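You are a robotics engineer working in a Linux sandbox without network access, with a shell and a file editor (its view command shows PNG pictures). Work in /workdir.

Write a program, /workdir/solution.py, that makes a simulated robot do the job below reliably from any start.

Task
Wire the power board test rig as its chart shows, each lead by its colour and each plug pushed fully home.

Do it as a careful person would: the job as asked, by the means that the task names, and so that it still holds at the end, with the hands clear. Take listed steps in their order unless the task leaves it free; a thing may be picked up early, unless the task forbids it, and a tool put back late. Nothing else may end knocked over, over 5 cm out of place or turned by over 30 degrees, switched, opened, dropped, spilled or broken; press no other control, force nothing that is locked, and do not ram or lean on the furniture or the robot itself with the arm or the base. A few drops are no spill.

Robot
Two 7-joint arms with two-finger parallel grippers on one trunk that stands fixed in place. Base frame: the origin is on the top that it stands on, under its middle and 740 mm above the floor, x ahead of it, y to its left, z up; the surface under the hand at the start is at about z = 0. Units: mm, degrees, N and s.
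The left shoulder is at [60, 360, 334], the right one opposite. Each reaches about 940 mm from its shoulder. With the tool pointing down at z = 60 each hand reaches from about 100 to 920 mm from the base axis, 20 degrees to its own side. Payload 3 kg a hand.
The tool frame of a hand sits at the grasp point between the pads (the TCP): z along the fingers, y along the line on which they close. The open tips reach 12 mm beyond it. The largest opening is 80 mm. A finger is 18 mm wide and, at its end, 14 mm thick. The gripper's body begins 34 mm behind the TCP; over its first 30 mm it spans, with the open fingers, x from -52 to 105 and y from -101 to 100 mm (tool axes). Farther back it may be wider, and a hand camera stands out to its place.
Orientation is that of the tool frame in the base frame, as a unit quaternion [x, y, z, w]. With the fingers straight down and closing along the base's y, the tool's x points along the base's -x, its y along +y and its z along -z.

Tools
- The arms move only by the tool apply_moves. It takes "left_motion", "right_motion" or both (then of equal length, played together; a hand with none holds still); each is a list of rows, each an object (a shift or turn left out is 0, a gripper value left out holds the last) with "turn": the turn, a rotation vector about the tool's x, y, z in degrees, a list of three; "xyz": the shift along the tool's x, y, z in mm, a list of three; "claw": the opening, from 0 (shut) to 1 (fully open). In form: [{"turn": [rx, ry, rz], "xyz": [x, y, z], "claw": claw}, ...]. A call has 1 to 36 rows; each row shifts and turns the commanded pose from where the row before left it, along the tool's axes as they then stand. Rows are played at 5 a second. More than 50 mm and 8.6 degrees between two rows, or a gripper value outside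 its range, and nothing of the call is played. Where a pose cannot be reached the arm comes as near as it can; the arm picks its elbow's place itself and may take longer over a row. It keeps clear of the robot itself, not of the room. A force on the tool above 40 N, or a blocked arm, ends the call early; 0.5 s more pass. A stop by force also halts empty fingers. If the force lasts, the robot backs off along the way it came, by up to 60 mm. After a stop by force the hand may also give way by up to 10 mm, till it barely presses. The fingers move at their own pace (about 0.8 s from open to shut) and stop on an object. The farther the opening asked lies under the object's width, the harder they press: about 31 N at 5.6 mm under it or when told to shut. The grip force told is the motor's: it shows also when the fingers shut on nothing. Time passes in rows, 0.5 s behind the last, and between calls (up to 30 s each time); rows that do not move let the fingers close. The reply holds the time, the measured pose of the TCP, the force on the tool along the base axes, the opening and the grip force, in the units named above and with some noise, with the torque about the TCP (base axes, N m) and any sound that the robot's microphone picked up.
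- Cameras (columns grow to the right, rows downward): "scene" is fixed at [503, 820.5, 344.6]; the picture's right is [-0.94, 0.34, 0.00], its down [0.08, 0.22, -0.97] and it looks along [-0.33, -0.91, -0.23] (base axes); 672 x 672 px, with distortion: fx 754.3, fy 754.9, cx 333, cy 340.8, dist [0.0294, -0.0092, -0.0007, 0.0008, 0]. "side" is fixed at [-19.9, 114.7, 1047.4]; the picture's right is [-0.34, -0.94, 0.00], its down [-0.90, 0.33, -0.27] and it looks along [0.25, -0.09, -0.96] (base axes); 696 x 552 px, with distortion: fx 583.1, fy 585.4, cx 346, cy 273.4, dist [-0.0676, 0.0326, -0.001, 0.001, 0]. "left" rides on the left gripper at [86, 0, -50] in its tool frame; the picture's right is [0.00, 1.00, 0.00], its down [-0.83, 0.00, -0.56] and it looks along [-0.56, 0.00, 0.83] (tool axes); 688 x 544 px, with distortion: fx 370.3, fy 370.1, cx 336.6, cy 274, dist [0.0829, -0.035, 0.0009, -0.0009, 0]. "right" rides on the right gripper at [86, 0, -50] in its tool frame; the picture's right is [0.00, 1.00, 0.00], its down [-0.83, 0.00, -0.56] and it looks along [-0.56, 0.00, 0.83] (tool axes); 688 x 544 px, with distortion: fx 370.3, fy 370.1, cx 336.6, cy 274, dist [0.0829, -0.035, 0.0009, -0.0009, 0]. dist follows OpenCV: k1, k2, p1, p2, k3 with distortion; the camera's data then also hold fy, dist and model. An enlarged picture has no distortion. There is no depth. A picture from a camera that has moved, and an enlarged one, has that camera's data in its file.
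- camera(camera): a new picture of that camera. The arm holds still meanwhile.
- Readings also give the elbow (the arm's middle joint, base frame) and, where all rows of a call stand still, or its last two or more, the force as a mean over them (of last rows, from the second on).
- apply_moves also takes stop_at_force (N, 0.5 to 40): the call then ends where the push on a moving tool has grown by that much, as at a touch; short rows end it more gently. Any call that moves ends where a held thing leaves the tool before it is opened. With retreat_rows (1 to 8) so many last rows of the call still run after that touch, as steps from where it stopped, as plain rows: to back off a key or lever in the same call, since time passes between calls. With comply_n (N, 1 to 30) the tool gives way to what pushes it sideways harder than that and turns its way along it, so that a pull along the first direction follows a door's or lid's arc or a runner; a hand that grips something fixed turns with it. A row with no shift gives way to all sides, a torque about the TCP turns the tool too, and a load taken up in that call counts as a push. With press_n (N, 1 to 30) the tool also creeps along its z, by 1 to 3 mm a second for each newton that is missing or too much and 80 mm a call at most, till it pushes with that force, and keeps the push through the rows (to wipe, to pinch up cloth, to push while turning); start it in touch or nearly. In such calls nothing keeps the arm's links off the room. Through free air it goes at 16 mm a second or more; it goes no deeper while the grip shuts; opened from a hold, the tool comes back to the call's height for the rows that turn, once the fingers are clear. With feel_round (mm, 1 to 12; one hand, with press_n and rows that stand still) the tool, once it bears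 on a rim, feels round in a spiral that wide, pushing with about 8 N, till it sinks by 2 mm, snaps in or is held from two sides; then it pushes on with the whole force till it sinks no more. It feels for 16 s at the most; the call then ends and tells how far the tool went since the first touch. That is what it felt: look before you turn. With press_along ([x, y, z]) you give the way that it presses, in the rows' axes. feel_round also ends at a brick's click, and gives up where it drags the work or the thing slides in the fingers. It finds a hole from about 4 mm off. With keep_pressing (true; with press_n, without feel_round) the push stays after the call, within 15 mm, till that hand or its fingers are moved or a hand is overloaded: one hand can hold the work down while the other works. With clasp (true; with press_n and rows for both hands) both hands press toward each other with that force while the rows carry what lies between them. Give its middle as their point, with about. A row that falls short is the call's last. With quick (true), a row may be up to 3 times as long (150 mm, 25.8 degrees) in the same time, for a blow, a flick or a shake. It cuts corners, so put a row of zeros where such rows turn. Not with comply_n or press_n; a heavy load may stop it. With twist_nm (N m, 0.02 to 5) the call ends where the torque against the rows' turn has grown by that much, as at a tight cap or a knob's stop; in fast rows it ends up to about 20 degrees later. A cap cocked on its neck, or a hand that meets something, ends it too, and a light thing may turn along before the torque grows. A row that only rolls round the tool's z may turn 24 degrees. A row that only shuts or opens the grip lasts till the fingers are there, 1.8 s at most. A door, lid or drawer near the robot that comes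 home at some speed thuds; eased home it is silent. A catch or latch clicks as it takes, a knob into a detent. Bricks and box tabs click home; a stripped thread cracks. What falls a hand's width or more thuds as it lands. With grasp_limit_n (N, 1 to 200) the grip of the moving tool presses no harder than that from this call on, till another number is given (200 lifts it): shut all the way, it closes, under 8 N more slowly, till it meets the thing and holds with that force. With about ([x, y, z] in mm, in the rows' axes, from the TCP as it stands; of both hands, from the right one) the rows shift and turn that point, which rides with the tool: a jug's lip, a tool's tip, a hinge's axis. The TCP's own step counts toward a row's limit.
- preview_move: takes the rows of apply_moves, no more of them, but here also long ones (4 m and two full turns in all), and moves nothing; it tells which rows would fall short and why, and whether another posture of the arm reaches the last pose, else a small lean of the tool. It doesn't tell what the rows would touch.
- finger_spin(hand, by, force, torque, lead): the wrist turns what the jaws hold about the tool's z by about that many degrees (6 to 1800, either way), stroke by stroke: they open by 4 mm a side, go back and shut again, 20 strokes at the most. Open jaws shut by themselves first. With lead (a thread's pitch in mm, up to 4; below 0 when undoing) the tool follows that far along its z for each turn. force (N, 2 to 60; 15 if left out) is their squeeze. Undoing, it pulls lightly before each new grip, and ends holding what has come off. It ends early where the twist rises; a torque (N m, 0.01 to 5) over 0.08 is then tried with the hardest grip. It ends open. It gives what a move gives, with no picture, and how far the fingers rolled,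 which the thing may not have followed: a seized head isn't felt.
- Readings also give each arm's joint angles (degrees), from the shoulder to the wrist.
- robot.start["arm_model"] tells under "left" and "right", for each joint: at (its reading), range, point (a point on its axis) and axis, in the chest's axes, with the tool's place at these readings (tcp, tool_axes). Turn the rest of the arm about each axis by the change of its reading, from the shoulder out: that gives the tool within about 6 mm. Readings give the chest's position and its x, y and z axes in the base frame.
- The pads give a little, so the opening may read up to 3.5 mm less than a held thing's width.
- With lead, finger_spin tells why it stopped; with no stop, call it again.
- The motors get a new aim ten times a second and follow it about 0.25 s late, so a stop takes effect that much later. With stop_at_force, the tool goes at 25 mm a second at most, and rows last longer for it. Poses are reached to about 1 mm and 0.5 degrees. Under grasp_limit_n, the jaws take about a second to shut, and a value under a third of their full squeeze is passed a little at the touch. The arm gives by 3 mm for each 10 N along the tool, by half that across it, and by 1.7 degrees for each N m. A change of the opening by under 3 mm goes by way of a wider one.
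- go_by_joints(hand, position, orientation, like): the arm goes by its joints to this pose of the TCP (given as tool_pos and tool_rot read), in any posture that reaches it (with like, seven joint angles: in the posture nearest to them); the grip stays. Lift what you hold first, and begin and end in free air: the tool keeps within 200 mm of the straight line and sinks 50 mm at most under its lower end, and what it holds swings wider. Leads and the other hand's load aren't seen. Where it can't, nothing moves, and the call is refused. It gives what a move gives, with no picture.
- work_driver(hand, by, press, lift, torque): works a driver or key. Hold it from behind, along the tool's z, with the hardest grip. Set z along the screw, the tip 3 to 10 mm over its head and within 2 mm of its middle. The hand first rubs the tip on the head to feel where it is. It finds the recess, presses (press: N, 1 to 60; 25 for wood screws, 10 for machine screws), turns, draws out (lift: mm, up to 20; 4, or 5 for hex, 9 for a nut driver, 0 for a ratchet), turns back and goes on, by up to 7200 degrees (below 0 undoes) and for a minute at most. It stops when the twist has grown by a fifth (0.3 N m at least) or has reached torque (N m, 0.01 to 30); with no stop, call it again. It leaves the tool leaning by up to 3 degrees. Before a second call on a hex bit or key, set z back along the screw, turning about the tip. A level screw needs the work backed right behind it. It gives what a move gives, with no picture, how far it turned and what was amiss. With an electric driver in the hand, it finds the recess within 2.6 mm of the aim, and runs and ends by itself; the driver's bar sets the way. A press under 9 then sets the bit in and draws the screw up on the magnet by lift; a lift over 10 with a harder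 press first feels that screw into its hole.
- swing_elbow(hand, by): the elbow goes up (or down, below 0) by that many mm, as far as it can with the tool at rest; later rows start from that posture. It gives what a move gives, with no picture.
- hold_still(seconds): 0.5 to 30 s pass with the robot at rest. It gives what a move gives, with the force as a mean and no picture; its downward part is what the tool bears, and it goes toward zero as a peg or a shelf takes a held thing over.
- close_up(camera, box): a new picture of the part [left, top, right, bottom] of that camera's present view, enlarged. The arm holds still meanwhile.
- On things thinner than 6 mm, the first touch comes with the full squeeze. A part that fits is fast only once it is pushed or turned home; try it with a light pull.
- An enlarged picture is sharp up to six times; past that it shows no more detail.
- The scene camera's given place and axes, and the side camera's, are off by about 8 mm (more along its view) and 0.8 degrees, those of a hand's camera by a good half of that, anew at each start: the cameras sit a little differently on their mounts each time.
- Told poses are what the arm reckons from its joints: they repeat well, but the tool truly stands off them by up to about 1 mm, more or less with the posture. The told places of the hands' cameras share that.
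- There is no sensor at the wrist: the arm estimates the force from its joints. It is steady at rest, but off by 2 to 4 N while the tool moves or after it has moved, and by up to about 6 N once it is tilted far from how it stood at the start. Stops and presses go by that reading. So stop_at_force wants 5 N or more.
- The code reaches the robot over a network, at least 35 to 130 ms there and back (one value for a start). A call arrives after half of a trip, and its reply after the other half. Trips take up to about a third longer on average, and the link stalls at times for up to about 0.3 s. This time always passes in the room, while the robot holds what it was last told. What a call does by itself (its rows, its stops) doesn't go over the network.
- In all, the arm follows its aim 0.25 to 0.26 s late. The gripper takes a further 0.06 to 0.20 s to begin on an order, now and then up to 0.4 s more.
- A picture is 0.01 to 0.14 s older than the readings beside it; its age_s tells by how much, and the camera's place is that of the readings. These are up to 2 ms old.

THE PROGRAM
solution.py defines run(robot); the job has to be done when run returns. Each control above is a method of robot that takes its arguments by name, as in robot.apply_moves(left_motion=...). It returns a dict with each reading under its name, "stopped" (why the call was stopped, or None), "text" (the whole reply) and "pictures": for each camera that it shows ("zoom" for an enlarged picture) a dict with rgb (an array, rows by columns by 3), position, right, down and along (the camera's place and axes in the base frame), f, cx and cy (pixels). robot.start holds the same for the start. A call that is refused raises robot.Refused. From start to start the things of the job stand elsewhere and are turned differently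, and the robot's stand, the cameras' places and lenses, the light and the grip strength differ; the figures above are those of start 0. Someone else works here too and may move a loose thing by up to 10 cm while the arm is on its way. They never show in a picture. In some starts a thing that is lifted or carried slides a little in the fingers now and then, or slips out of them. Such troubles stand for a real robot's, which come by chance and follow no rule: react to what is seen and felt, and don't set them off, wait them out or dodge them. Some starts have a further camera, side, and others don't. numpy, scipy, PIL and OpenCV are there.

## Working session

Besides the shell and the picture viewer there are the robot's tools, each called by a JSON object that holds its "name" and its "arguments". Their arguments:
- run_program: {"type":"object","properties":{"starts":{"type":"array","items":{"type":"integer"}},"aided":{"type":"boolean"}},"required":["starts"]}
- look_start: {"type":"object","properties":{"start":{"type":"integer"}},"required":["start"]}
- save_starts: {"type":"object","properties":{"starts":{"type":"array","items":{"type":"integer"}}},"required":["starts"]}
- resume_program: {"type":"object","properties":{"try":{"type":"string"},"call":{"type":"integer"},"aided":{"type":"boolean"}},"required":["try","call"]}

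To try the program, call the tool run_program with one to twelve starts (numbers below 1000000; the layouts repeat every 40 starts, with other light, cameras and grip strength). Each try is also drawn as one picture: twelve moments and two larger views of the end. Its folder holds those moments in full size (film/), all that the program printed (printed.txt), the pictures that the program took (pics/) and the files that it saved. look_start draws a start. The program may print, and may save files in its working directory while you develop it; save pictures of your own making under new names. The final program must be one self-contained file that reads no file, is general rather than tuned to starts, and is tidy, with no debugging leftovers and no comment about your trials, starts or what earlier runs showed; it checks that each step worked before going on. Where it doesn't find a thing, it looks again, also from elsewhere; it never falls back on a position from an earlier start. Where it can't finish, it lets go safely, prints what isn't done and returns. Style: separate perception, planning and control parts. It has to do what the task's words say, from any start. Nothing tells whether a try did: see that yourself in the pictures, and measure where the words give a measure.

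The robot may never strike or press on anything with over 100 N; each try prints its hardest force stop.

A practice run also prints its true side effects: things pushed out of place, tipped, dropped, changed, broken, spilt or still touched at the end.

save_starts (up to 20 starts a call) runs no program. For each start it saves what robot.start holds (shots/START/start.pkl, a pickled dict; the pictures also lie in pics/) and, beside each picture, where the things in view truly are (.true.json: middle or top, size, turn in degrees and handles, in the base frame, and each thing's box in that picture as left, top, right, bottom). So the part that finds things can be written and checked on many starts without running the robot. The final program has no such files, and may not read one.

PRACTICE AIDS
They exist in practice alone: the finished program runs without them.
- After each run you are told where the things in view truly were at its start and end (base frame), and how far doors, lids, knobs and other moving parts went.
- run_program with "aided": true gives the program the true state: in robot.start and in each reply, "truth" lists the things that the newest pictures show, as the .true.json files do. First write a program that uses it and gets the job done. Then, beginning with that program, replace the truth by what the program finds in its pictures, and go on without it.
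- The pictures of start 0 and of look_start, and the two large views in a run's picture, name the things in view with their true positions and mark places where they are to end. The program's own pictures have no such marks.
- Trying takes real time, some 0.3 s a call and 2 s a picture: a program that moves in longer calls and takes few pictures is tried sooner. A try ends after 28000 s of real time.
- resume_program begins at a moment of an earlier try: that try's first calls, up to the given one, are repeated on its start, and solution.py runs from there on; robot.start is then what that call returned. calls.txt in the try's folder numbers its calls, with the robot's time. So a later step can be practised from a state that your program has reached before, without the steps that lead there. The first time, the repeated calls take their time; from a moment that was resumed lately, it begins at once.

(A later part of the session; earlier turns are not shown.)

{"name": "run_program", "arguments": {"starts": [44,28,29,40,42,43,46,47,48,51,52,55]}}

```text
start 44: the program ran to its end; ended at 2969 s after 1376 calls; force stops 6, the hardest at 51 N; side effects: none; picture: runs/045_start44/film.png
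truly, at the start (base frame, mm): red test lead middle [69.0, -50.0, 2.0]; red banana plug middle [49.0, 100.0, 6.0], turned 3.0 degrees; red banana plug middle [90.0, -201.0, 6.0], turned 2.0 degrees; yellow test lead middle [133.0, 13.0, 2.0]; yellow banana plug middle [157.0, 163.0, 6.0], turned -14.0 degrees; yellow banana plug middle [109.0, -137.0, 6.0], turned -14.0 degrees; black test lead middle [211.0, -8.0, 3.0]; black banana plug middle [220.0, 194.0, 6.0], turned -20.0 degrees; black banana plug middle [238.0, -211.0, 6.0], turned 1.0 degrees; blue test lead middle [184.0, -166.0, 2.0]; blue banana plug middle [172.0, -15.0, 6.0], turned -1.0 degrees; blue banana plug middle [195.0, -318.0, 6.0], turned -1.0 degrees; green test lead middle [216.0, -92.0, 2.0]; green banana plug middle [241.0, 57.0, 6.0], turned -21.0 degrees; green banana plug middle [203.0, -244.0, 6.0], turned -11.0 degrees; wiring chart middle [551.0, -36.0, 133.0], turned -90.0 degrees
truly, at the end (base frame, mm): red test lead middle [318.0, 109.0, 123.0]; red banana plug middle [308.0, 182.0, 50.0], turned -134.0 degrees; red banana plug middle [308.0, 60.0, 49.0], turned 0.0 degrees; yellow test lead middle [330.0, 10.0, 84.0]; yellow banana plug middle [308.0, 16.0, 49.0], turned -126.0 degrees; yellow banana plug middle [308.0, -55.0, 50.0], turned -63.0 degrees; black test lead middle [324.0, 17.0, 63.0]; black banana plug middle [308.0, 138.0, 50.0], turned -174.0 degrees; black banana plug middle [308.0, -93.0, 49.0], turned 32.0 degrees; blue test lead middle [208.0, -46.0, 6.0]; blue banana plug middle [278.0, 87.0, 6.0], turned 141.0 degrees; blue banana plug middle [165.0, -191.0, 6.0], turned -18.0 degrees; green test lead middle [299.0, -199.0, 94.0]; green banana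 plug middle [308.0, -169.0, 49.0], turned 47.0 degrees; green banana plug middle [308.0, -284.0, 50.0], turned 134.0 degrees

start 28: the program ran to its end; ended at 1410 s after 681 calls; force stops 0; side effects: none; picture: runs/045_start28/film.png
truly, at the start (base frame, mm): red test lead middle [77.0, 29.0, 2.0]; red banana plug middle [47.0, 178.0, 6.0], turned 6.0 degrees; red banana plug middle [107.0, -120.0, 6.0], turned 6.0 degrees; yellow test lead middle [181.0, 112.0, 2.0]; yellow banana plug middle [189.0, 264.0, 6.0], turned -8.0 degrees; yellow banana plug middle [173.0, -39.0, 6.0], turned -8.0 degrees; black test lead middle [213.0, 21.0, 2.0]; black banana plug middle [231.0, 227.0, 6.0], turned -8.0 degrees; black banana plug middle [194.0, -185.0, 6.0], turned -8.0 degrees; blue test lead middle [163.0, -102.0, 2.0]; blue banana plug middle [162.0, 50.0, 6.0], turned -4.0 degrees; blue banana plug middle [165.0, -254.0, 6.0], turned -4.0 degrees; green test lead middle [242.0, -65.0, 2.0]; green banana plug middle [227.0, 87.0, 6.0], turned 1.0 degrees; green banana plug middle [256.0, -216.0, 6.0], turned 0.0 degrees; wiring chart middle [539.0, 6.0, 133.0], turned -87.0 degrees
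truly, at the end (base frame, mm): red test lead middle [316.0, 168.0, 126.0]; red banana plug middle [308.0, 232.0, 49.0], turned -180.0 degrees; red banana plug middle [308.0, 110.0, 49.0], turned 1.0 degrees; yellow test lead middle [275.0, 45.0, 108.0]; yellow banana plug middle [308.0, 66.0, 49.0], turned 89.0 degrees; yellow banana plug middle [308.0, -5.0, 49.0], turned 1.0 degrees; black test lead middle [287.0, 65.0, 54.0]; black banana plug middle [308.0, 188.0, 49.0], turned 180.0 degrees; black banana plug middle [308.0, -43.0, 49.0], turned 0.0 degrees; blue test lead middle [324.0, -134.0, 128.0]; blue banana plug middle [308.0, -81.0, 49.0], turned -180.0 degrees; blue banana plug middle [308.0, -190.0, 49.0], turned -89.0 degrees; green test lead middle [321.0, -154.0, 85.0]; green banana plug middle [308.0, -119.0, 49.0], turned 180.0 degrees; green banana plug middle [308.0, -234.0, 49.0], turned -51.0 degrees

start 29: the program ran to its end; ended at 1774 s after 863 calls; force stops 1, the hardest at 40 N; side effects: none; picture: runs/045_start29/film.png
truly, at the start (base frame, mm): red test lead middle [161.0, -117.0, 2.0]; red banana plug middle [176.0, 34.0, 6.0], turned -11.0 degrees; red banana plug middle [145.0, -269.0, 6.0], turned -11.0 degrees; yellow test lead middle [233.0, 25.0, 2.0]; yellow banana plug middle [241.0, 177.0, 6.0], turned -8.0 degrees; yellow banana plug middle [226.0, -127.0, 6.0], turned -8.0 degrees; black test lead middle [283.0, -48.0, 4.0]; black banana plug middle [308.0, 156.0, 6.0], turned -4.0 degrees; black banana plug middle [226.0, -247.0, 6.0], turned -28.0 degrees; blue test lead middle [261.0, -101.0, 2.0]; blue banana plug middle [281.0, 49.0, 6.0], turned -14.0 degrees; blue banana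 plug middle [244.0, -252.0, 6.0], turned -12.0 degrees; green test lead middle [291.0, -180.0, 2.0]; green banana plug middle [284.0, -28.0, 6.0], turned -5.0 degrees; green banana plug middle [308.0, -330.0, 6.0], turned 0.0 degrees; wiring chart middle [592.0, -86.0, 133.0], turned -88.0 degrees
truly, at the end (base frame, mm): red test lead middle [326.0, 85.0, 58.0]; red banana plug middle [358.0, 132.0, 50.0], turned 166.0 degrees; red banana plug middle [358.0, 10.0, 49.0], turned 36.0 degrees; yellow test lead middle [337.0, -56.0, 78.0]; yellow banana plug middle [358.0, -34.0, 49.0], turned 135.0 degrees; yellow banana plug middle [358.0, -105.0, 49.0], turned 0.0 degrees; black test lead middle [307.0, -25.0, 78.0]; black banana plug middle [358.0, 88.0, 49.0], turned 137.0 degrees; black banana plug middle [358.0, -143.0, 49.0], turned 0.0 degrees; blue test lead middle [323.0, -222.0, 72.0]; blue banana plug middle [358.0, -181.0, 49.0], turned 178.0 degrees; blue banana plug middle [358.0, -290.0, 49.0], turned -88.0 degrees; green test lead middle [332.0, -274.0, 121.0]; green banana plug middle [358.0, -334.0, 49.0], turned -91.0 degrees; green banana plug middle [358.0, -219.0, 49.0], turned 0.0 degrees

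start 40: the program ran to its end; ended at 1390 s after 677 calls; force stops 1, the hardest at 40 N; side effects: none; picture: runs/045_start40/film.png
truly, at the start (base frame, mm): red test lead middle [198.0, 75.0, 4.0]; red banana plug middle [209.0, 224.0, 6.0], turned 2.0 degrees; red banana plug middle [173.0, -74.0, 6.0], turned -10.0 degrees; yellow test lead middle [198.0, 51.0, 2.0]; yellow banana plug middle [152.0, 195.0, 6.0], turned 13.0 degrees; yellow banana plug middle [232.0, -97.0, 6.0], turned 2.0 degrees; black test lead middle [277.0, 34.0, 3.0]; black banana plug middle [304.0, 239.0, 6.0], turned -11.0 degrees; black banana plug middle [243.0, -170.0, 9.0], turned 170.0 degrees; blue test lead middle [222.0, -181.0, 2.0]; blue banana plug middle [213.0, -30.0, 6.0], turned 1.0 degrees; blue banana plug middle [226.0, -333.0, 6.0], turned -4.0 degrees; green test lead middle [254.0, -99.0, 2.0]; green banana plug middle [269.0, 52.0, 6.0], turned -13.0 degrees; green banana plug middle [240.0, -250.0, 6.0], turned -13.0 degrees; wiring chart middle [596.0, 57.0, 133.0], turned -90.0 degrees
truly, at the end (base frame, mm): red test lead middle [366.0, 166.0, 125.0]; red banana plug middle [358.0, 232.0, 49.0], turned 180.0 degrees; red banana plug middle [358.0, 110.0, 49.0], turned 46.0 degrees; yellow test lead middle [323.0, 40.0, 112.0]; yellow banana plug middle [358.0, 66.0, 49.0], turned 133.0 degrees; yellow banana plug middle [358.0, -5.0, 49.0], turned 1.0 degrees; black test lead middle [400.0, 62.0, 91.0]; black banana plug middle [358.0, 188.0, 49.0], turned -180.0 degrees; black banana plug middle [358.0, -43.0, 49.0], turned 0.0 degrees; blue test lead middle [332.0, -143.0, 124.0]; blue banana plug middle [358.0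, -81.0, 49.0], turned 180.0 degrees; blue banana plug middle [358.0, -190.0, 49.0], turned 45.0 degrees; green test lead middle [357.0, -167.0, 105.0]; green banana plug middle [358.0, -119.0, 49.0], turned 180.0 degrees; green banana plug middle [358.0, -234.0, 49.0], turned 0.0 degrees

start 42: the program ran to its end; ended at 3052 s after 1486 calls; force stops 5, the hardest at 40 N; side effects: none; picture: runs/045_start42/film.png
truly, at the start (base frame, mm): red test lead middle [46.0, 53.0, 2.0]; red banana plug middle [-6.0, 195.0, 6.0], turned 17.0 degrees; red banana plug middle [93.0, -92.0, 9.0], turned 159.0 degrees; yellow test lead middle [120.0, -13.0, 2.0]; yellow banana plug middle [150.0, 136.0, 6.0], turned -12.0 degrees; yellow banana plug middle [85.0, -160.0, 6.0], turned -15.0 degrees; black test lead middle [245.0, 15.0, 2.0]; black banana plug middle [233.0, 222.0, 6.0], turned 1.0 degrees; black banana plug middle [257.0, -192.0, 6.0], turned 1.0 degrees; blue test lead middle [128.0, -76.0, 3.0]; blue banana plug middle [89.0, 71.0, 6.0], turned 5.0 degrees; blue banana plug middle [165.0, -223.0, 6.0], turned 11.0 degrees; green test lead middle [207.0, -158.0, 2.0]; green banana plug middle [214.0, -7.0, 6.0], turned -8.0 degrees; green banana plug middle [199.0, -310.0, 6.0], turned -8.0 degrees; wiring chart middle [545.0, 37.0, 133.0], turned -91.0 degrees
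truly, at the end (base frame, mm): red test lead middle [323.0, 165.0, 121.0]; red banana plug middle [308.0, 232.0, 49.0], turned 135.0 degrees; red banana plug middle [308.0, 110.0, 49.0], turned 45.0 degrees; yellow test lead middle [185.0, -42.0, 21.0]; yellow banana plug middle [217.0, -67.0, 6.0], turned -22.0 degrees; yellow banana plug middle [249.0, 54.0, 6.0], turned 123.0 degrees; black test lead middle [280.0, 64.0, 50.0]; black banana plug middle [308.0, 188.0, 49.0], turned -179.0 degrees; black banana plug middle [308.0, -43.0, 50.0], turned 45.0 degrees; blue test lead middle [277.0, -125.0, 118.0]; blue banana plug middle [308.0, -81.0, 49.0], turned -137.0 degrees; blue banana plug middle [308.0, -190.0, 49.0], turned 1.0 degrees; green test lead middle [310.0, -162.0, 77.0]; green banana plug middle [308.0, -119.0, 49.0], turned 180.0 degrees; green banana plug middle [308.0, -234.0, 49.0], turned -97.0 degrees

start 43: the program ran to its end; ended at 1487 s after 745 calls; force stops 0; side effects: none; picture: runs/045_start43/film.png
truly, at the start (base frame, mm): red test lead middle [158.0, 56.0, 4.0]; red banana plug middle [118.0, 189.0, 6.0], turned -171.0 degrees; red banana plug middle [269.0, 28.0, 16.0], turned 125.0 degrees; yellow test lead middle [221.0, 95.0, 2.0]; yellow banana plug middle [224.0, 247.0, 6.0], turned -6.0 degrees; yellow banana plug middle [218.0, -57.0, 6.0], turned -6.0 degrees; black test lead middle [256.0, -8.0, 2.0]; black banana plug middle [273.0, 198.0, 6.0], turned -7.0 degrees; black banana plug middle [239.0, -214.0, 6.0], turned -7.0 degrees; blue test lead middle [172.0, -79.0, 7.0]; blue banana plug middle [155.0, 71.0, 6.0], turned -165.0 degrees; blue banana plug middle [200.0, -228.0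, 6.0], turned 14.0 degrees; green test lead middle [260.0, -126.0, 2.0]; green banana plug middle [277.0, 25.0, 6.0], turned -54.0 degrees; green banana plug middle [243.0, -277.0, 6.0], turned -11.0 degrees; wiring chart middle [598.0, -9.0, 133.0], turned -89.0 degrees
truly, at the end (base frame, mm): red test lead middle [333.0, 168.0, 122.0]; red banana plug middle [358.0, 232.0, 49.0], turned -90.0 degrees; red banana plug middle [358.0, 110.0, 49.0], turned -45.0 degrees; yellow test lead middle [315.0, 35.0, 84.0]; yellow banana plug middle [358.0, 66.0, 49.0], turned 179.0 degrees; yellow banana plug middle [358.0, -5.0, 52.0], turned -44.0 degrees; black test lead middle [361.0, 51.0, 73.0]; black banana plug middle [358.0, 188.0, 49.0], turned -176.0 degrees; black banana plug middle [358.0, -43.0, 49.0], turned -6.0 degrees; blue test lead middle [372.0, -124.0, 104.0]; blue banana plug middle [358.0, -81.0, 49.0], turned 90.0 degrees; blue banana plug middle [358.0, -190.0, 49.0], turned 45.0 degrees; green test lead middle [380.0, -160.0, 92.0]; green banana plug middle [358.0, -119.0, 49.0], turned 134.0 degrees; green banana plug middle [358.0, -234.0, 49.0], turned -1.0 degrees

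start 46: the program ran to its end; ended at 1560 s after 768 calls; force stops 1, the hardest at 40 N; side effects: none; picture: runs/045_start46/film.png
truly, at the start (base frame, mm): red test lead middle [177.0, -2.0, 2.0]; red banana plug middle [189.0, 149.0, 6.0], turned -3.0 degrees; red banana plug middle [160.0, -151.0, 6.0], turned -5.0 degrees; yellow test lead middle [245.0, 90.0, 2.0]; yellow banana plug middle [262.0, 241.0, 6.0], turned -12.0 degrees; yellow banana plug middle [227.0, -61.0, 6.0], turned -12.0 degrees; black test lead middle [266.0, -17.0, 3.0]; black banana plug middle [300.0, 186.0, 6.0], turned -11.0 degrees; black banana plug middle [241.0, -220.0, 6.0], turned 0.0 degrees; blue test lead middle [187.0, -48.0, 3.0]; blue banana plug middle [156.0, 101.0, 6.0], turned 2.0 degrees; blue banana plug middle [204.0, -197.0, 6.0], turned -6.0 degrees; green test lead middle [276.0, -58.0, 3.0]; green banana plug middle [271.0, 93.0, 6.0], turned -85.0 degrees; green banana plug middle [277.0, -210.0, 6.0], turned -9.0 degrees; wiring chart middle [594.0, -19.0, 133.0], turned -91.0 degrees
truly, at the end (base frame, mm): red test lead middle [359.0, 179.0, 65.0]; red banana plug middle [358.0, 232.0, 49.0], turned 169.0 degrees; red banana plug middle [358.0, 110.0, 50.0], turned 11.0 degrees; yellow test lead middle [365.0, 65.0, 98.0]; yellow banana plug middle [358.0, 66.0, 49.0], turned 133.0 degrees; yellow banana plug middle [358.0, -5.0, 49.0], turned -1.0 degrees; black test lead middle [307.0, 71.0, 111.0]; black banana plug middle [358.0, 188.0, 49.0], turned -135.0 degrees; black banana plug middle [358.0, -43.0, 49.0], turned 0.0 degrees; blue test lead middle [390.0, -136.0, 96.0]; blue banana plug middle [358.0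, -81.0, 49.0], turned -180.0 degrees; blue banana plug middle [358.0, -190.0, 49.0], turned -44.0 degrees; green test lead middle [327.0, -173.0, 112.0]; green banana plug middle [358.0, -119.0, 49.0], turned 90.0 degrees; green banana plug middle [358.0, -234.0, 49.0], turned 0.0 degrees

start 47: the program ran to its end; ended at 1067 s after 531 calls; force stops 0; side effects: none; picture: runs/045_start47/film.png
truly, at the start (base frame, mm): red test lead middle [145.0, 6.0, 2.0]; red banana plug middle [162.0, 157.0, 6.0], turned -11.0 degrees; red banana plug middle [129.0, -145.0, 6.0], turned -12.0 degrees; yellow test lead middle [219.0, 135.0, 2.0]; yellow banana plug middle [199.0, 285.0, 6.0], turned 3.0 degrees; yellow banana plug middle [241.0, -16.0, 6.0], turned 3.0 degrees; black test lead middle [302.0, 18.0, 2.0]; black banana plug middle [301.0, 225.0, 6.0], turned -2.0 degrees; black banana plug middle [303.0, -189.0, 6.0], turned -2.0 degrees; blue test lead middle [169.0, -64.0, 2.0]; blue banana plug middle [200.0, 85.0, 6.0], turned -16.0 degrees; blue banana plug middle [139.0, -213.0, 6.0], turned -17.0 degrees; green test lead middle [254.0, -35.0, 2.0]; green banana plug middle [274.0, 116.0, 6.0], turned -12.0 degrees; green banana plug middle [234.0, -185.0, 6.0], turned -13.0 degrees; wiring chart middle [593.0, 11.0, 133.0], turned -91.0 degrees
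truly, at the end (base frame, mm): red test lead middle [323.0, 163.0, 113.0]; red banana plug middle [358.0, 232.0, 49.0], turned 180.0 degrees; red banana plug middle [358.0, 110.0, 49.0], turned 45.0 degrees; yellow test lead middle [344.0, 41.0, 83.0]; yellow banana plug middle [358.0, 66.0, 49.0], turned 134.0 degrees; yellow banana plug middle [358.0, -5.0, 49.0], turned 0.0 degrees; black test lead middle [337.0, 70.0, 52.0]; black banana plug middle [358.0, 188.0, 49.0], turned -180.0 degrees; black banana plug middle [358.0, -43.0, 49.0], turned 40.0 degrees; blue test lead middle [323.0, -139.0, 115.0]; blue banana plug middle [358.0, -81.0, 49.0], turned 180.0 degrees; blue banana plug middle [358.0, -190.0, 49.0], turned 45.0 degrees; green test lead middle [387.0, -182.0, 81.0]; green banana plug middle [358.0, -119.0, 49.0], turned -179.0 degrees; green banana plug middle [358.0, -234.0, 50.0], turned -95.0 degrees

start 48: the program ran to its end; ended at 1041 s after 540 calls; force stops 0; side effects: none; picture: runs/045_start48/film.png
truly, at the start (base frame, mm): red test lead middle [159.0, 30.0, 2.0]; red banana plug middle [166.0, 181.0, 6.0], turned -8.0 degrees; red banana plug middle [153.0, -122.0, 6.0], turned -8.0 degrees; yellow test lead middle [218.0, 94.0, 2.0]; yellow banana plug middle [212.0, 245.0, 6.0], turned -3.0 degrees; yellow banana plug middle [225.0, -58.0, 6.0], turned -3.0 degrees; black test lead middle [307.0, 13.0, 2.0]; black banana plug middle [298.0, 220.0, 6.0], turned 0.0 degrees; black banana plug middle [315.0, -193.0, 6.0], turned 0.0 degrees; blue test lead middle [191.0, -88.0, 2.0]; blue banana plug middle [191.0, 64.0, 6.0], turned -5.0 degrees; blue banana plug middle [192.0, -240.0, 6.0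], turned -5.0 degrees; green test lead middle [271.0, -115.0, 2.0]; green banana plug middle [280.0, 37.0, 6.0], turned -8.0 degrees; green banana plug middle [262.0, -267.0, 6.0], turned -8.0 degrees; wiring chart middle [589.0, -6.0, 133.0], turned -93.0 degrees
truly, at the end (base frame, mm): red test lead middle [324.0, 166.0, 115.0]; red banana plug middle [358.0, 232.0, 49.0], turned 180.0 degrees; red banana plug middle [358.0, 110.0, 49.0], turned 46.0 degrees; yellow test lead middle [382.0, 47.0, 114.0]; yellow banana plug middle [358.0, 66.0, 49.0], turned 135.0 degrees; yellow banana plug middle [358.0, -5.0, 49.0], turned 0.0 degrees; black test lead middle [390.0, 73.0, 80.0]; black banana plug middle [358.0, 188.0, 49.0], turned -89.0 degrees; black banana plug middle [358.0, -43.0, 49.0], turned -91.0 degrees; blue test lead middle [326.0, -129.0, 115.0]; blue banana plug middle [358.0, -81.0, 49.0], turned 134.0 degrees; blue banana plug middle [358.0, -190.0, 49.0], turned 0.0 degrees; green test lead middle [346.0, -161.0, 68.0]; green banana plug middle [358.0, -119.0, 49.0], turned -179.0 degrees; green banana plug middle [358.0, -234.0, 49.0], turned -96.0 degrees

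start 51: the program ran to its end; ended at 1129 s after 571 calls; force stops 1, the hardest at 40 N; side effects: none; picture: runs/045_start51/film.png
truly, at the start (base frame, mm): red test lead middle [175.0, 169.0, 2.0]; red banana plug middle [222.0, 314.0, 6.0], turned -23.0 degrees; red banana plug middle [128.0, 25.0, 6.0], turned -23.0 degrees; yellow test lead middle [239.0, 37.0, 4.0]; yellow banana plug middle [244.0, 187.0, 6.0], turned -6.0 degrees; yellow banana plug middle [191.0, -103.0, 9.0], turned -150.0 degrees; black test lead middle [293.0, -17.0, 2.0]; black banana plug middle [279.0, 190.0, 6.0], turned 1.0 degrees; black banana plug middle [307.0, -223.0, 6.0], turned 1.0 degrees; blue test lead middle [191.0, -103.0, 2.0]; blue banana plug middle [221.0, 46.0, 6.0], turned -16.0 degrees; blue banana plug middle [163.0, -253.0, 6.0], turned -16.0 degrees; green test lead middle [248.0, -62.0, 3.0]; green banana plug middle [265.0, 87.0, 6.0], turned -44.0 degrees; green banana plug middle [252.0, -214.0, 6.0], turned -9.0 degrees; wiring chart middle [593.0, -6.0, 133.0], turned -92.0 degrees
truly, at the end (base frame, mm): red test lead middle [360.0, 163.0, 123.0]; red banana plug middle [358.0, 232.0, 49.0], turned 136.0 degrees; red banana plug middle [358.0, 110.0, 49.0], turned 92.0 degrees; yellow test lead middle [324.0, 12.0, 80.0]; yellow banana plug middle [358.0, 66.0, 49.0], turned 179.0 degrees; yellow banana plug middle [358.0, -5.0, 49.0], turned 90.0 degrees; black test lead middle [344.0, 60.0, 55.0]; black banana plug middle [358.0, 188.0, 49.0], turned 179.0 degrees; black banana plug middle [358.0, -43.0, 49.0], turned 87.0 degrees; blue test lead middle [320.0, -144.0, 114.0]; blue banana plug middle [358.0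, -81.0, 49.0], turned -179.0 degrees; blue banana plug middle [358.0, -190.0, 49.0], turned 41.0 degrees; green test lead middle [353.0, -174.0, 82.0]; green banana plug middle [358.0, -119.0, 49.0], turned -136.0 degrees; green banana plug middle [358.0, -234.0, 49.0], turned 1.0 degrees

start 52: the program ran to its end; ended at 1244 s after 626 calls; force stops 0; side effects: none; picture: runs/045_start52/film.png
truly, at the start (base frame, mm): red test lead middle [97.0, 13.0, 2.0]; red banana plug middle [58.0, 160.0, 6.0], turned 10.0 degrees; red banana plug middle [136.0, -134.0, 6.0], turned 10.0 degrees; yellow test lead middle [230.0, 77.0, 2.0]; yellow banana plug middle [221.0, 229.0, 6.0], turned -2.0 degrees; yellow banana plug middle [239.0, -74.0, 6.0], turned -2.0 degrees; black test lead middle [312.0, -26.0, 2.0]; black banana plug middle [308.0, 181.0, 6.0], turned -2.0 degrees; black banana plug middle [315.0, -233.0, 6.0], turned -1.0 degrees; blue test lead middle [197.0, -77.0, 2.0]; blue banana plug middle [192.0, 75.0, 6.0], turned -3.0 degrees; blue banana plug middle [202.0, -229.0, 6.0], turned -3.0 degrees; green test lead middle [264.0, -167.0, 2.0]; green banana plug middle [282.0, -16.0, 6.0], turned -11.0 degrees; green banana plug middle [247.0, -318.0, 6.0], turned -12.0 degrees; wiring chart middle [592.0, -10.0, 133.0], turned -92.0 degrees
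truly, at the end (base frame, mm): red test lead middle [331.0, 173.0, 121.0]; red banana plug middle [358.0, 232.0, 49.0], turned 180.0 degrees; red banana plug middle [358.0, 110.0, 49.0], turned 46.0 degrees; yellow test lead middle [309.0, 42.0, 71.0]; yellow banana plug middle [358.0, 66.0, 49.0], turned 141.0 degrees; yellow banana plug middle [358.0, -5.0, 50.0], turned -6.0 degrees; black test lead middle [407.0, 63.0, 117.0]; black banana plug middle [358.0, 188.0, 49.0], turned -88.0 degrees; black banana plug middle [358.0, -43.0, 49.0], turned -46.0 degrees; blue test lead middle [328.0, -135.0, 122.0]; blue banana plug middle [358.0, -81.0, 49.0], turned 180.0 degrees; blue banana plug middle [358.0, -190.0, 49.0], turned 1.0 degrees; green test lead middle [386.0, -159.0, 89.0]; green banana plug middle [358.0, -119.0, 49.0], turned -136.0 degrees; green banana plug middle [358.0, -234.0, 49.0], turned 1.0 degrees

start 55: the program ran to its end; ended at 1946 s after 973 calls; force stops 5, the hardest at 40 N; side effects: none; picture: runs/045_start55/film.png
truly, at the start (base frame, mm): red test lead middle [189.0, 54.0, 3.0]; red banana plug middle [208.0, 205.0, 6.0], turned -12.0 degrees; red banana plug middle [177.0, -97.0, 6.0], turned -87.0 degrees; yellow test lead middle [165.0, -102.0, 2.0]; yellow banana plug middle [213.0, 42.0, 6.0], turned -24.0 degrees; yellow banana plug middle [120.0, -247.0, 6.0], turned -19.0 degrees; black test lead middle [291.0, -46.0, 2.0]; black banana plug middle [273.0, 160.0, 6.0], turned 2.0 degrees; black banana plug middle [309.0, -252.0, 6.0], turned 2.0 degrees; blue test lead middle [180.0, -232.0, 3.0]; blue banana plug middle [116.0, -94.0, 6.0], turned -59.0 degrees; blue banana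 plug middle [234.0, -374.0, 6.0], turned 13.0 degrees; green test lead middle [287.0, -183.0, 2.0]; green banana plug middle [268.0, -32.0, 6.0], turned 2.0 degrees; green banana plug middle [305.0, -334.0, 6.0], turned 2.0 degrees; wiring chart middle [596.0, -160.0, 133.0], turned -91.0 degrees
truly, at the end (base frame, mm): red test lead middle [370.0, 69.0, 122.0]; red banana plug middle [358.0, 132.0, 49.0], turned 180.0 degrees; red banana plug middle [358.0, 10.0, 49.0], turned 45.0 degrees; yellow test lead middle [327.0, -54.0, 117.0]; yellow banana plug middle [358.0, -105.0, 50.0], turned 50.0 degrees; yellow banana plug middle [358.0, -34.0, 49.0], turned 135.0 degrees; black test lead middle [341.0, -41.0, 57.0]; black banana plug middle [358.0, 88.0, 49.0], turned -180.0 degrees; black banana plug middle [358.0, -143.0, 49.0], turned 0.0 degrees; blue test lead middle [338.0, -224.0, 88.0]; blue banana plug middle [358.0, -290.0, 49.0], turned -43.0 degrees; blue banana plug middle [358.0, -181.0, 49.0], turned 132.0 degrees; green test lead middle [342.0, -274.0, 64.0]; green banana plug middle [358.0, -219.0, 49.0], turned -180.0 degrees; green banana plug middle [358.0, -334.0, 49.0], turned -92.0 degrees
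```

```bash
cd /workdir; ls runs 2>/dev/null | tail -15; ls; wc -l src/*.py
```

```text
042_start4
043_start4
044_start4
045_start28
045_start29
045_start40
045_start42
045_start43
045_start44
045_start46
045_start47
045_start48
045_start51
045_start52
045_start55
cl.py
cv.py
dev.py
ds.py
e1.py
e2.py
e3.py
e4.py
e5.py
ed1.py
ed10.py
ed2.py
ed3.py
ed4.py
ed5.py
ed6.py
ed7.py
ed8.py
ed9.py
ft.py
geo.py
kin.py
lg.sh
load.py
lx.sh
mem.txt
mk.sh
mont.py
o1.txt
o1b.txt
o2.txt
o2b.txt
ov.sh
pics
rg.py
runs
shots
sm.py
sn.py
snap.py
solution.py
sp.py
src
src_019
src_024
src_035
src_038
src_039
src_045
start0
sub.py
sv.py
sv2.py
t.py
t10.py
t11.py
t12.py
t13.py
t14.py
t15.py
t16.py
t17.py
t18.py
t19.py
t2.py
t20.py
t21.py
t22.py
t23.py
t24.py
t25.py
t26.py
t27.py
t28.py
t29.py
t3.py
t30.py
t4.py
t5.py
t6.py
t7.py
t8.py
t9.py
tr.py
truth.py
v
vw.py
xlib.py
zh.py
    66 src/a_base.py
    80 src/b_view.py
    89 src/c_sockets.py
    47 src/d_things.py
   245 src/e_leads.py
   201 src/g_arm.py
   132 src/h_routes.py
   236 src/i_plans.py
   143 src/j_shifts.py
   224 src/k_choice.py
   152 src/m_control.py
   297 src/n_skills.py
   198 src/p_job.py
  2110 total
```

```bash
cd /workdir; cat ov.sh lx.sh lg.sh mk.sh; ./ov.sh 045_start43 | grep -v look_from | cut -c1-220 | tail -50
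```

```text
#!/bin/bash
# ov.sh RUN: errands and setbacks, compactly
grep '^DO\|^SETBACK\|^HEARD\|^STOP\|^gap\|^Not\|^The rig' /workdir/runs/$1/log.txt | grep -v '^gap [0-9]* [-0-9.]* \(-0\|0\)\.[0-9] ' | sed 's/  */ /g; s/\.\([] ,]\)/\1/g; s/\[ /[/g; s/stopped in row.*//; s/stopped (.*//; s/ s None//; s/SETBACK/  !/; s/^DO //; s/ m \([-0-9.]*\)\/[-0-9.]*/ \1/; s/ plug \[/ [/' | cut -c1-${2:-120}
#!/bin/bash
# lx.sh RUN from to
awk -v a=$2 -v b=$3 '/^  #/{n=substr($1,2)+0} n>=a&&n<=b' /workdir/runs/$1/log.txt | grep -v '^[a-z]* urg' | sed "s/q \[[^]]*\]//; s/  */ /g; s/'stop_at_force': /sf/; s/stopped in row/STOP/; s/(\(left\|right\) hand).*//; s/ t [0-9.]*$//; s/ apply//" | cut -c1-150
#!/bin/bash
grep -v '^  #' /workdir/runs/$1/log.txt | grep -v '^\(red\|blue\|green\|yellow\|black\) urg' | sed 's/np.float[0-9]*//g; s/array//g; s/  */ /g; s/\.\([] ,]\)/\1/g; s/stopped in row.*//; s/Rod(middle=//g; s/heading=//g; s/radius=//g; s/\(\.[0-9][0-9]\)[0-9]*/\1/g' | cut -c1-${2:-170}
#!/bin/bash
# mk.sh experiment.py [run call]
cd /workdir; cat src/[a-z]_*.py dev.py > solution.py
if [ -n "$2" ]; then echo "RESUME=('$2',$3)" >> solution.py; else echo "RESUME=None" >> solution.py; fi
cat $1 >> solution.py; python3 -c "import ast;ast.parse(open('solution.py').read())"; python3 -m pyflakes solution.py 2>/dev/null | head
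43 green plug left 0.80 [240 -285] s 9 at [244 -263 13 80 0] to [288 -234 71 180 -10]
  ! 45 plug_in>pick_up>look_closely>travel>call>call go_by_joints was refused: it found no way there; nothing moved
53 green drag left 0.66 [240 -286] at [245 -239 12 90 0] to [268 -219 18 90 0]
74 blue drag right 0.64 [154 77] at [155 69 15 280 -30] to [239 140 21 280 -30]
95 black plug right 0.97 [278 224] s 1 at [274 201 13 -100 0] to [288 188 71 -180 -10]
136 black plug left 0.93 [261 -147] s 5 at [265 -125 13 80 0] to [288 -43 71 180 -10]
177 green drag left 0.64 [278 34] at [278 20 12 90 0] to [249 30 18 90 0]
204 green plug left 0.62 [265 -274] s 9 at [265 -251 13 90 0] to [288 -234 71 180 -10]
245 green drag left 0.39 [257 -30] at [262 -43 12 290 0] to [220 -78 18 290 0]
272 green plug right 0.78 [215 -68] s 7 at [222 -88 15 -70 -10] to [290 -119 72 -180 -20]
316 blue plug left 0.93 [198 -168] s 8 at [198 -145 13 90 0] to [288 -190 71 180 -10]
358 blue plug right 0.93 [230 8] s 6 at [241 -11 13 -60 0] to [288 -81 71 -180 -10]
401 yellow plug right 0.72 [225 256] s 3 at [225 232 15 -90 10] to [290 66 79 -180 -10]
442 yellow plug left 0.74 [232 -92] s 4 at [232 -70 13 90 0] to [288 -5 71 180 -10]
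gap 476 -6.0 2.4 0.91 []
gap 491 -6.0 3.0 0.90 []
HEARD 496 pop
gap 523 -6.0 2.6 0.87 []
gap 558 -6.0 3.2 0.91 []
gap 579 -6.0 2.4 0.90 []
gap 594 -6.0 2.8 0.91 []
gap 615 -6.0 3.0 0.89 []
622 red plug right 0.85 [119 149] s 0 at [130 130 13 -60 0] to [288 232 71 -180 -10]
663 red plug left 0.76 [219 43] s 2 at [230 63 13 60 0] to [288 110 71 180 -10]
gap 719 -6.0 3.0 0.74 []
gap 723 -6.0 2.6 0.90 []
Not done: the yellow plug of socket 5 from the left is not seen to be home.
```

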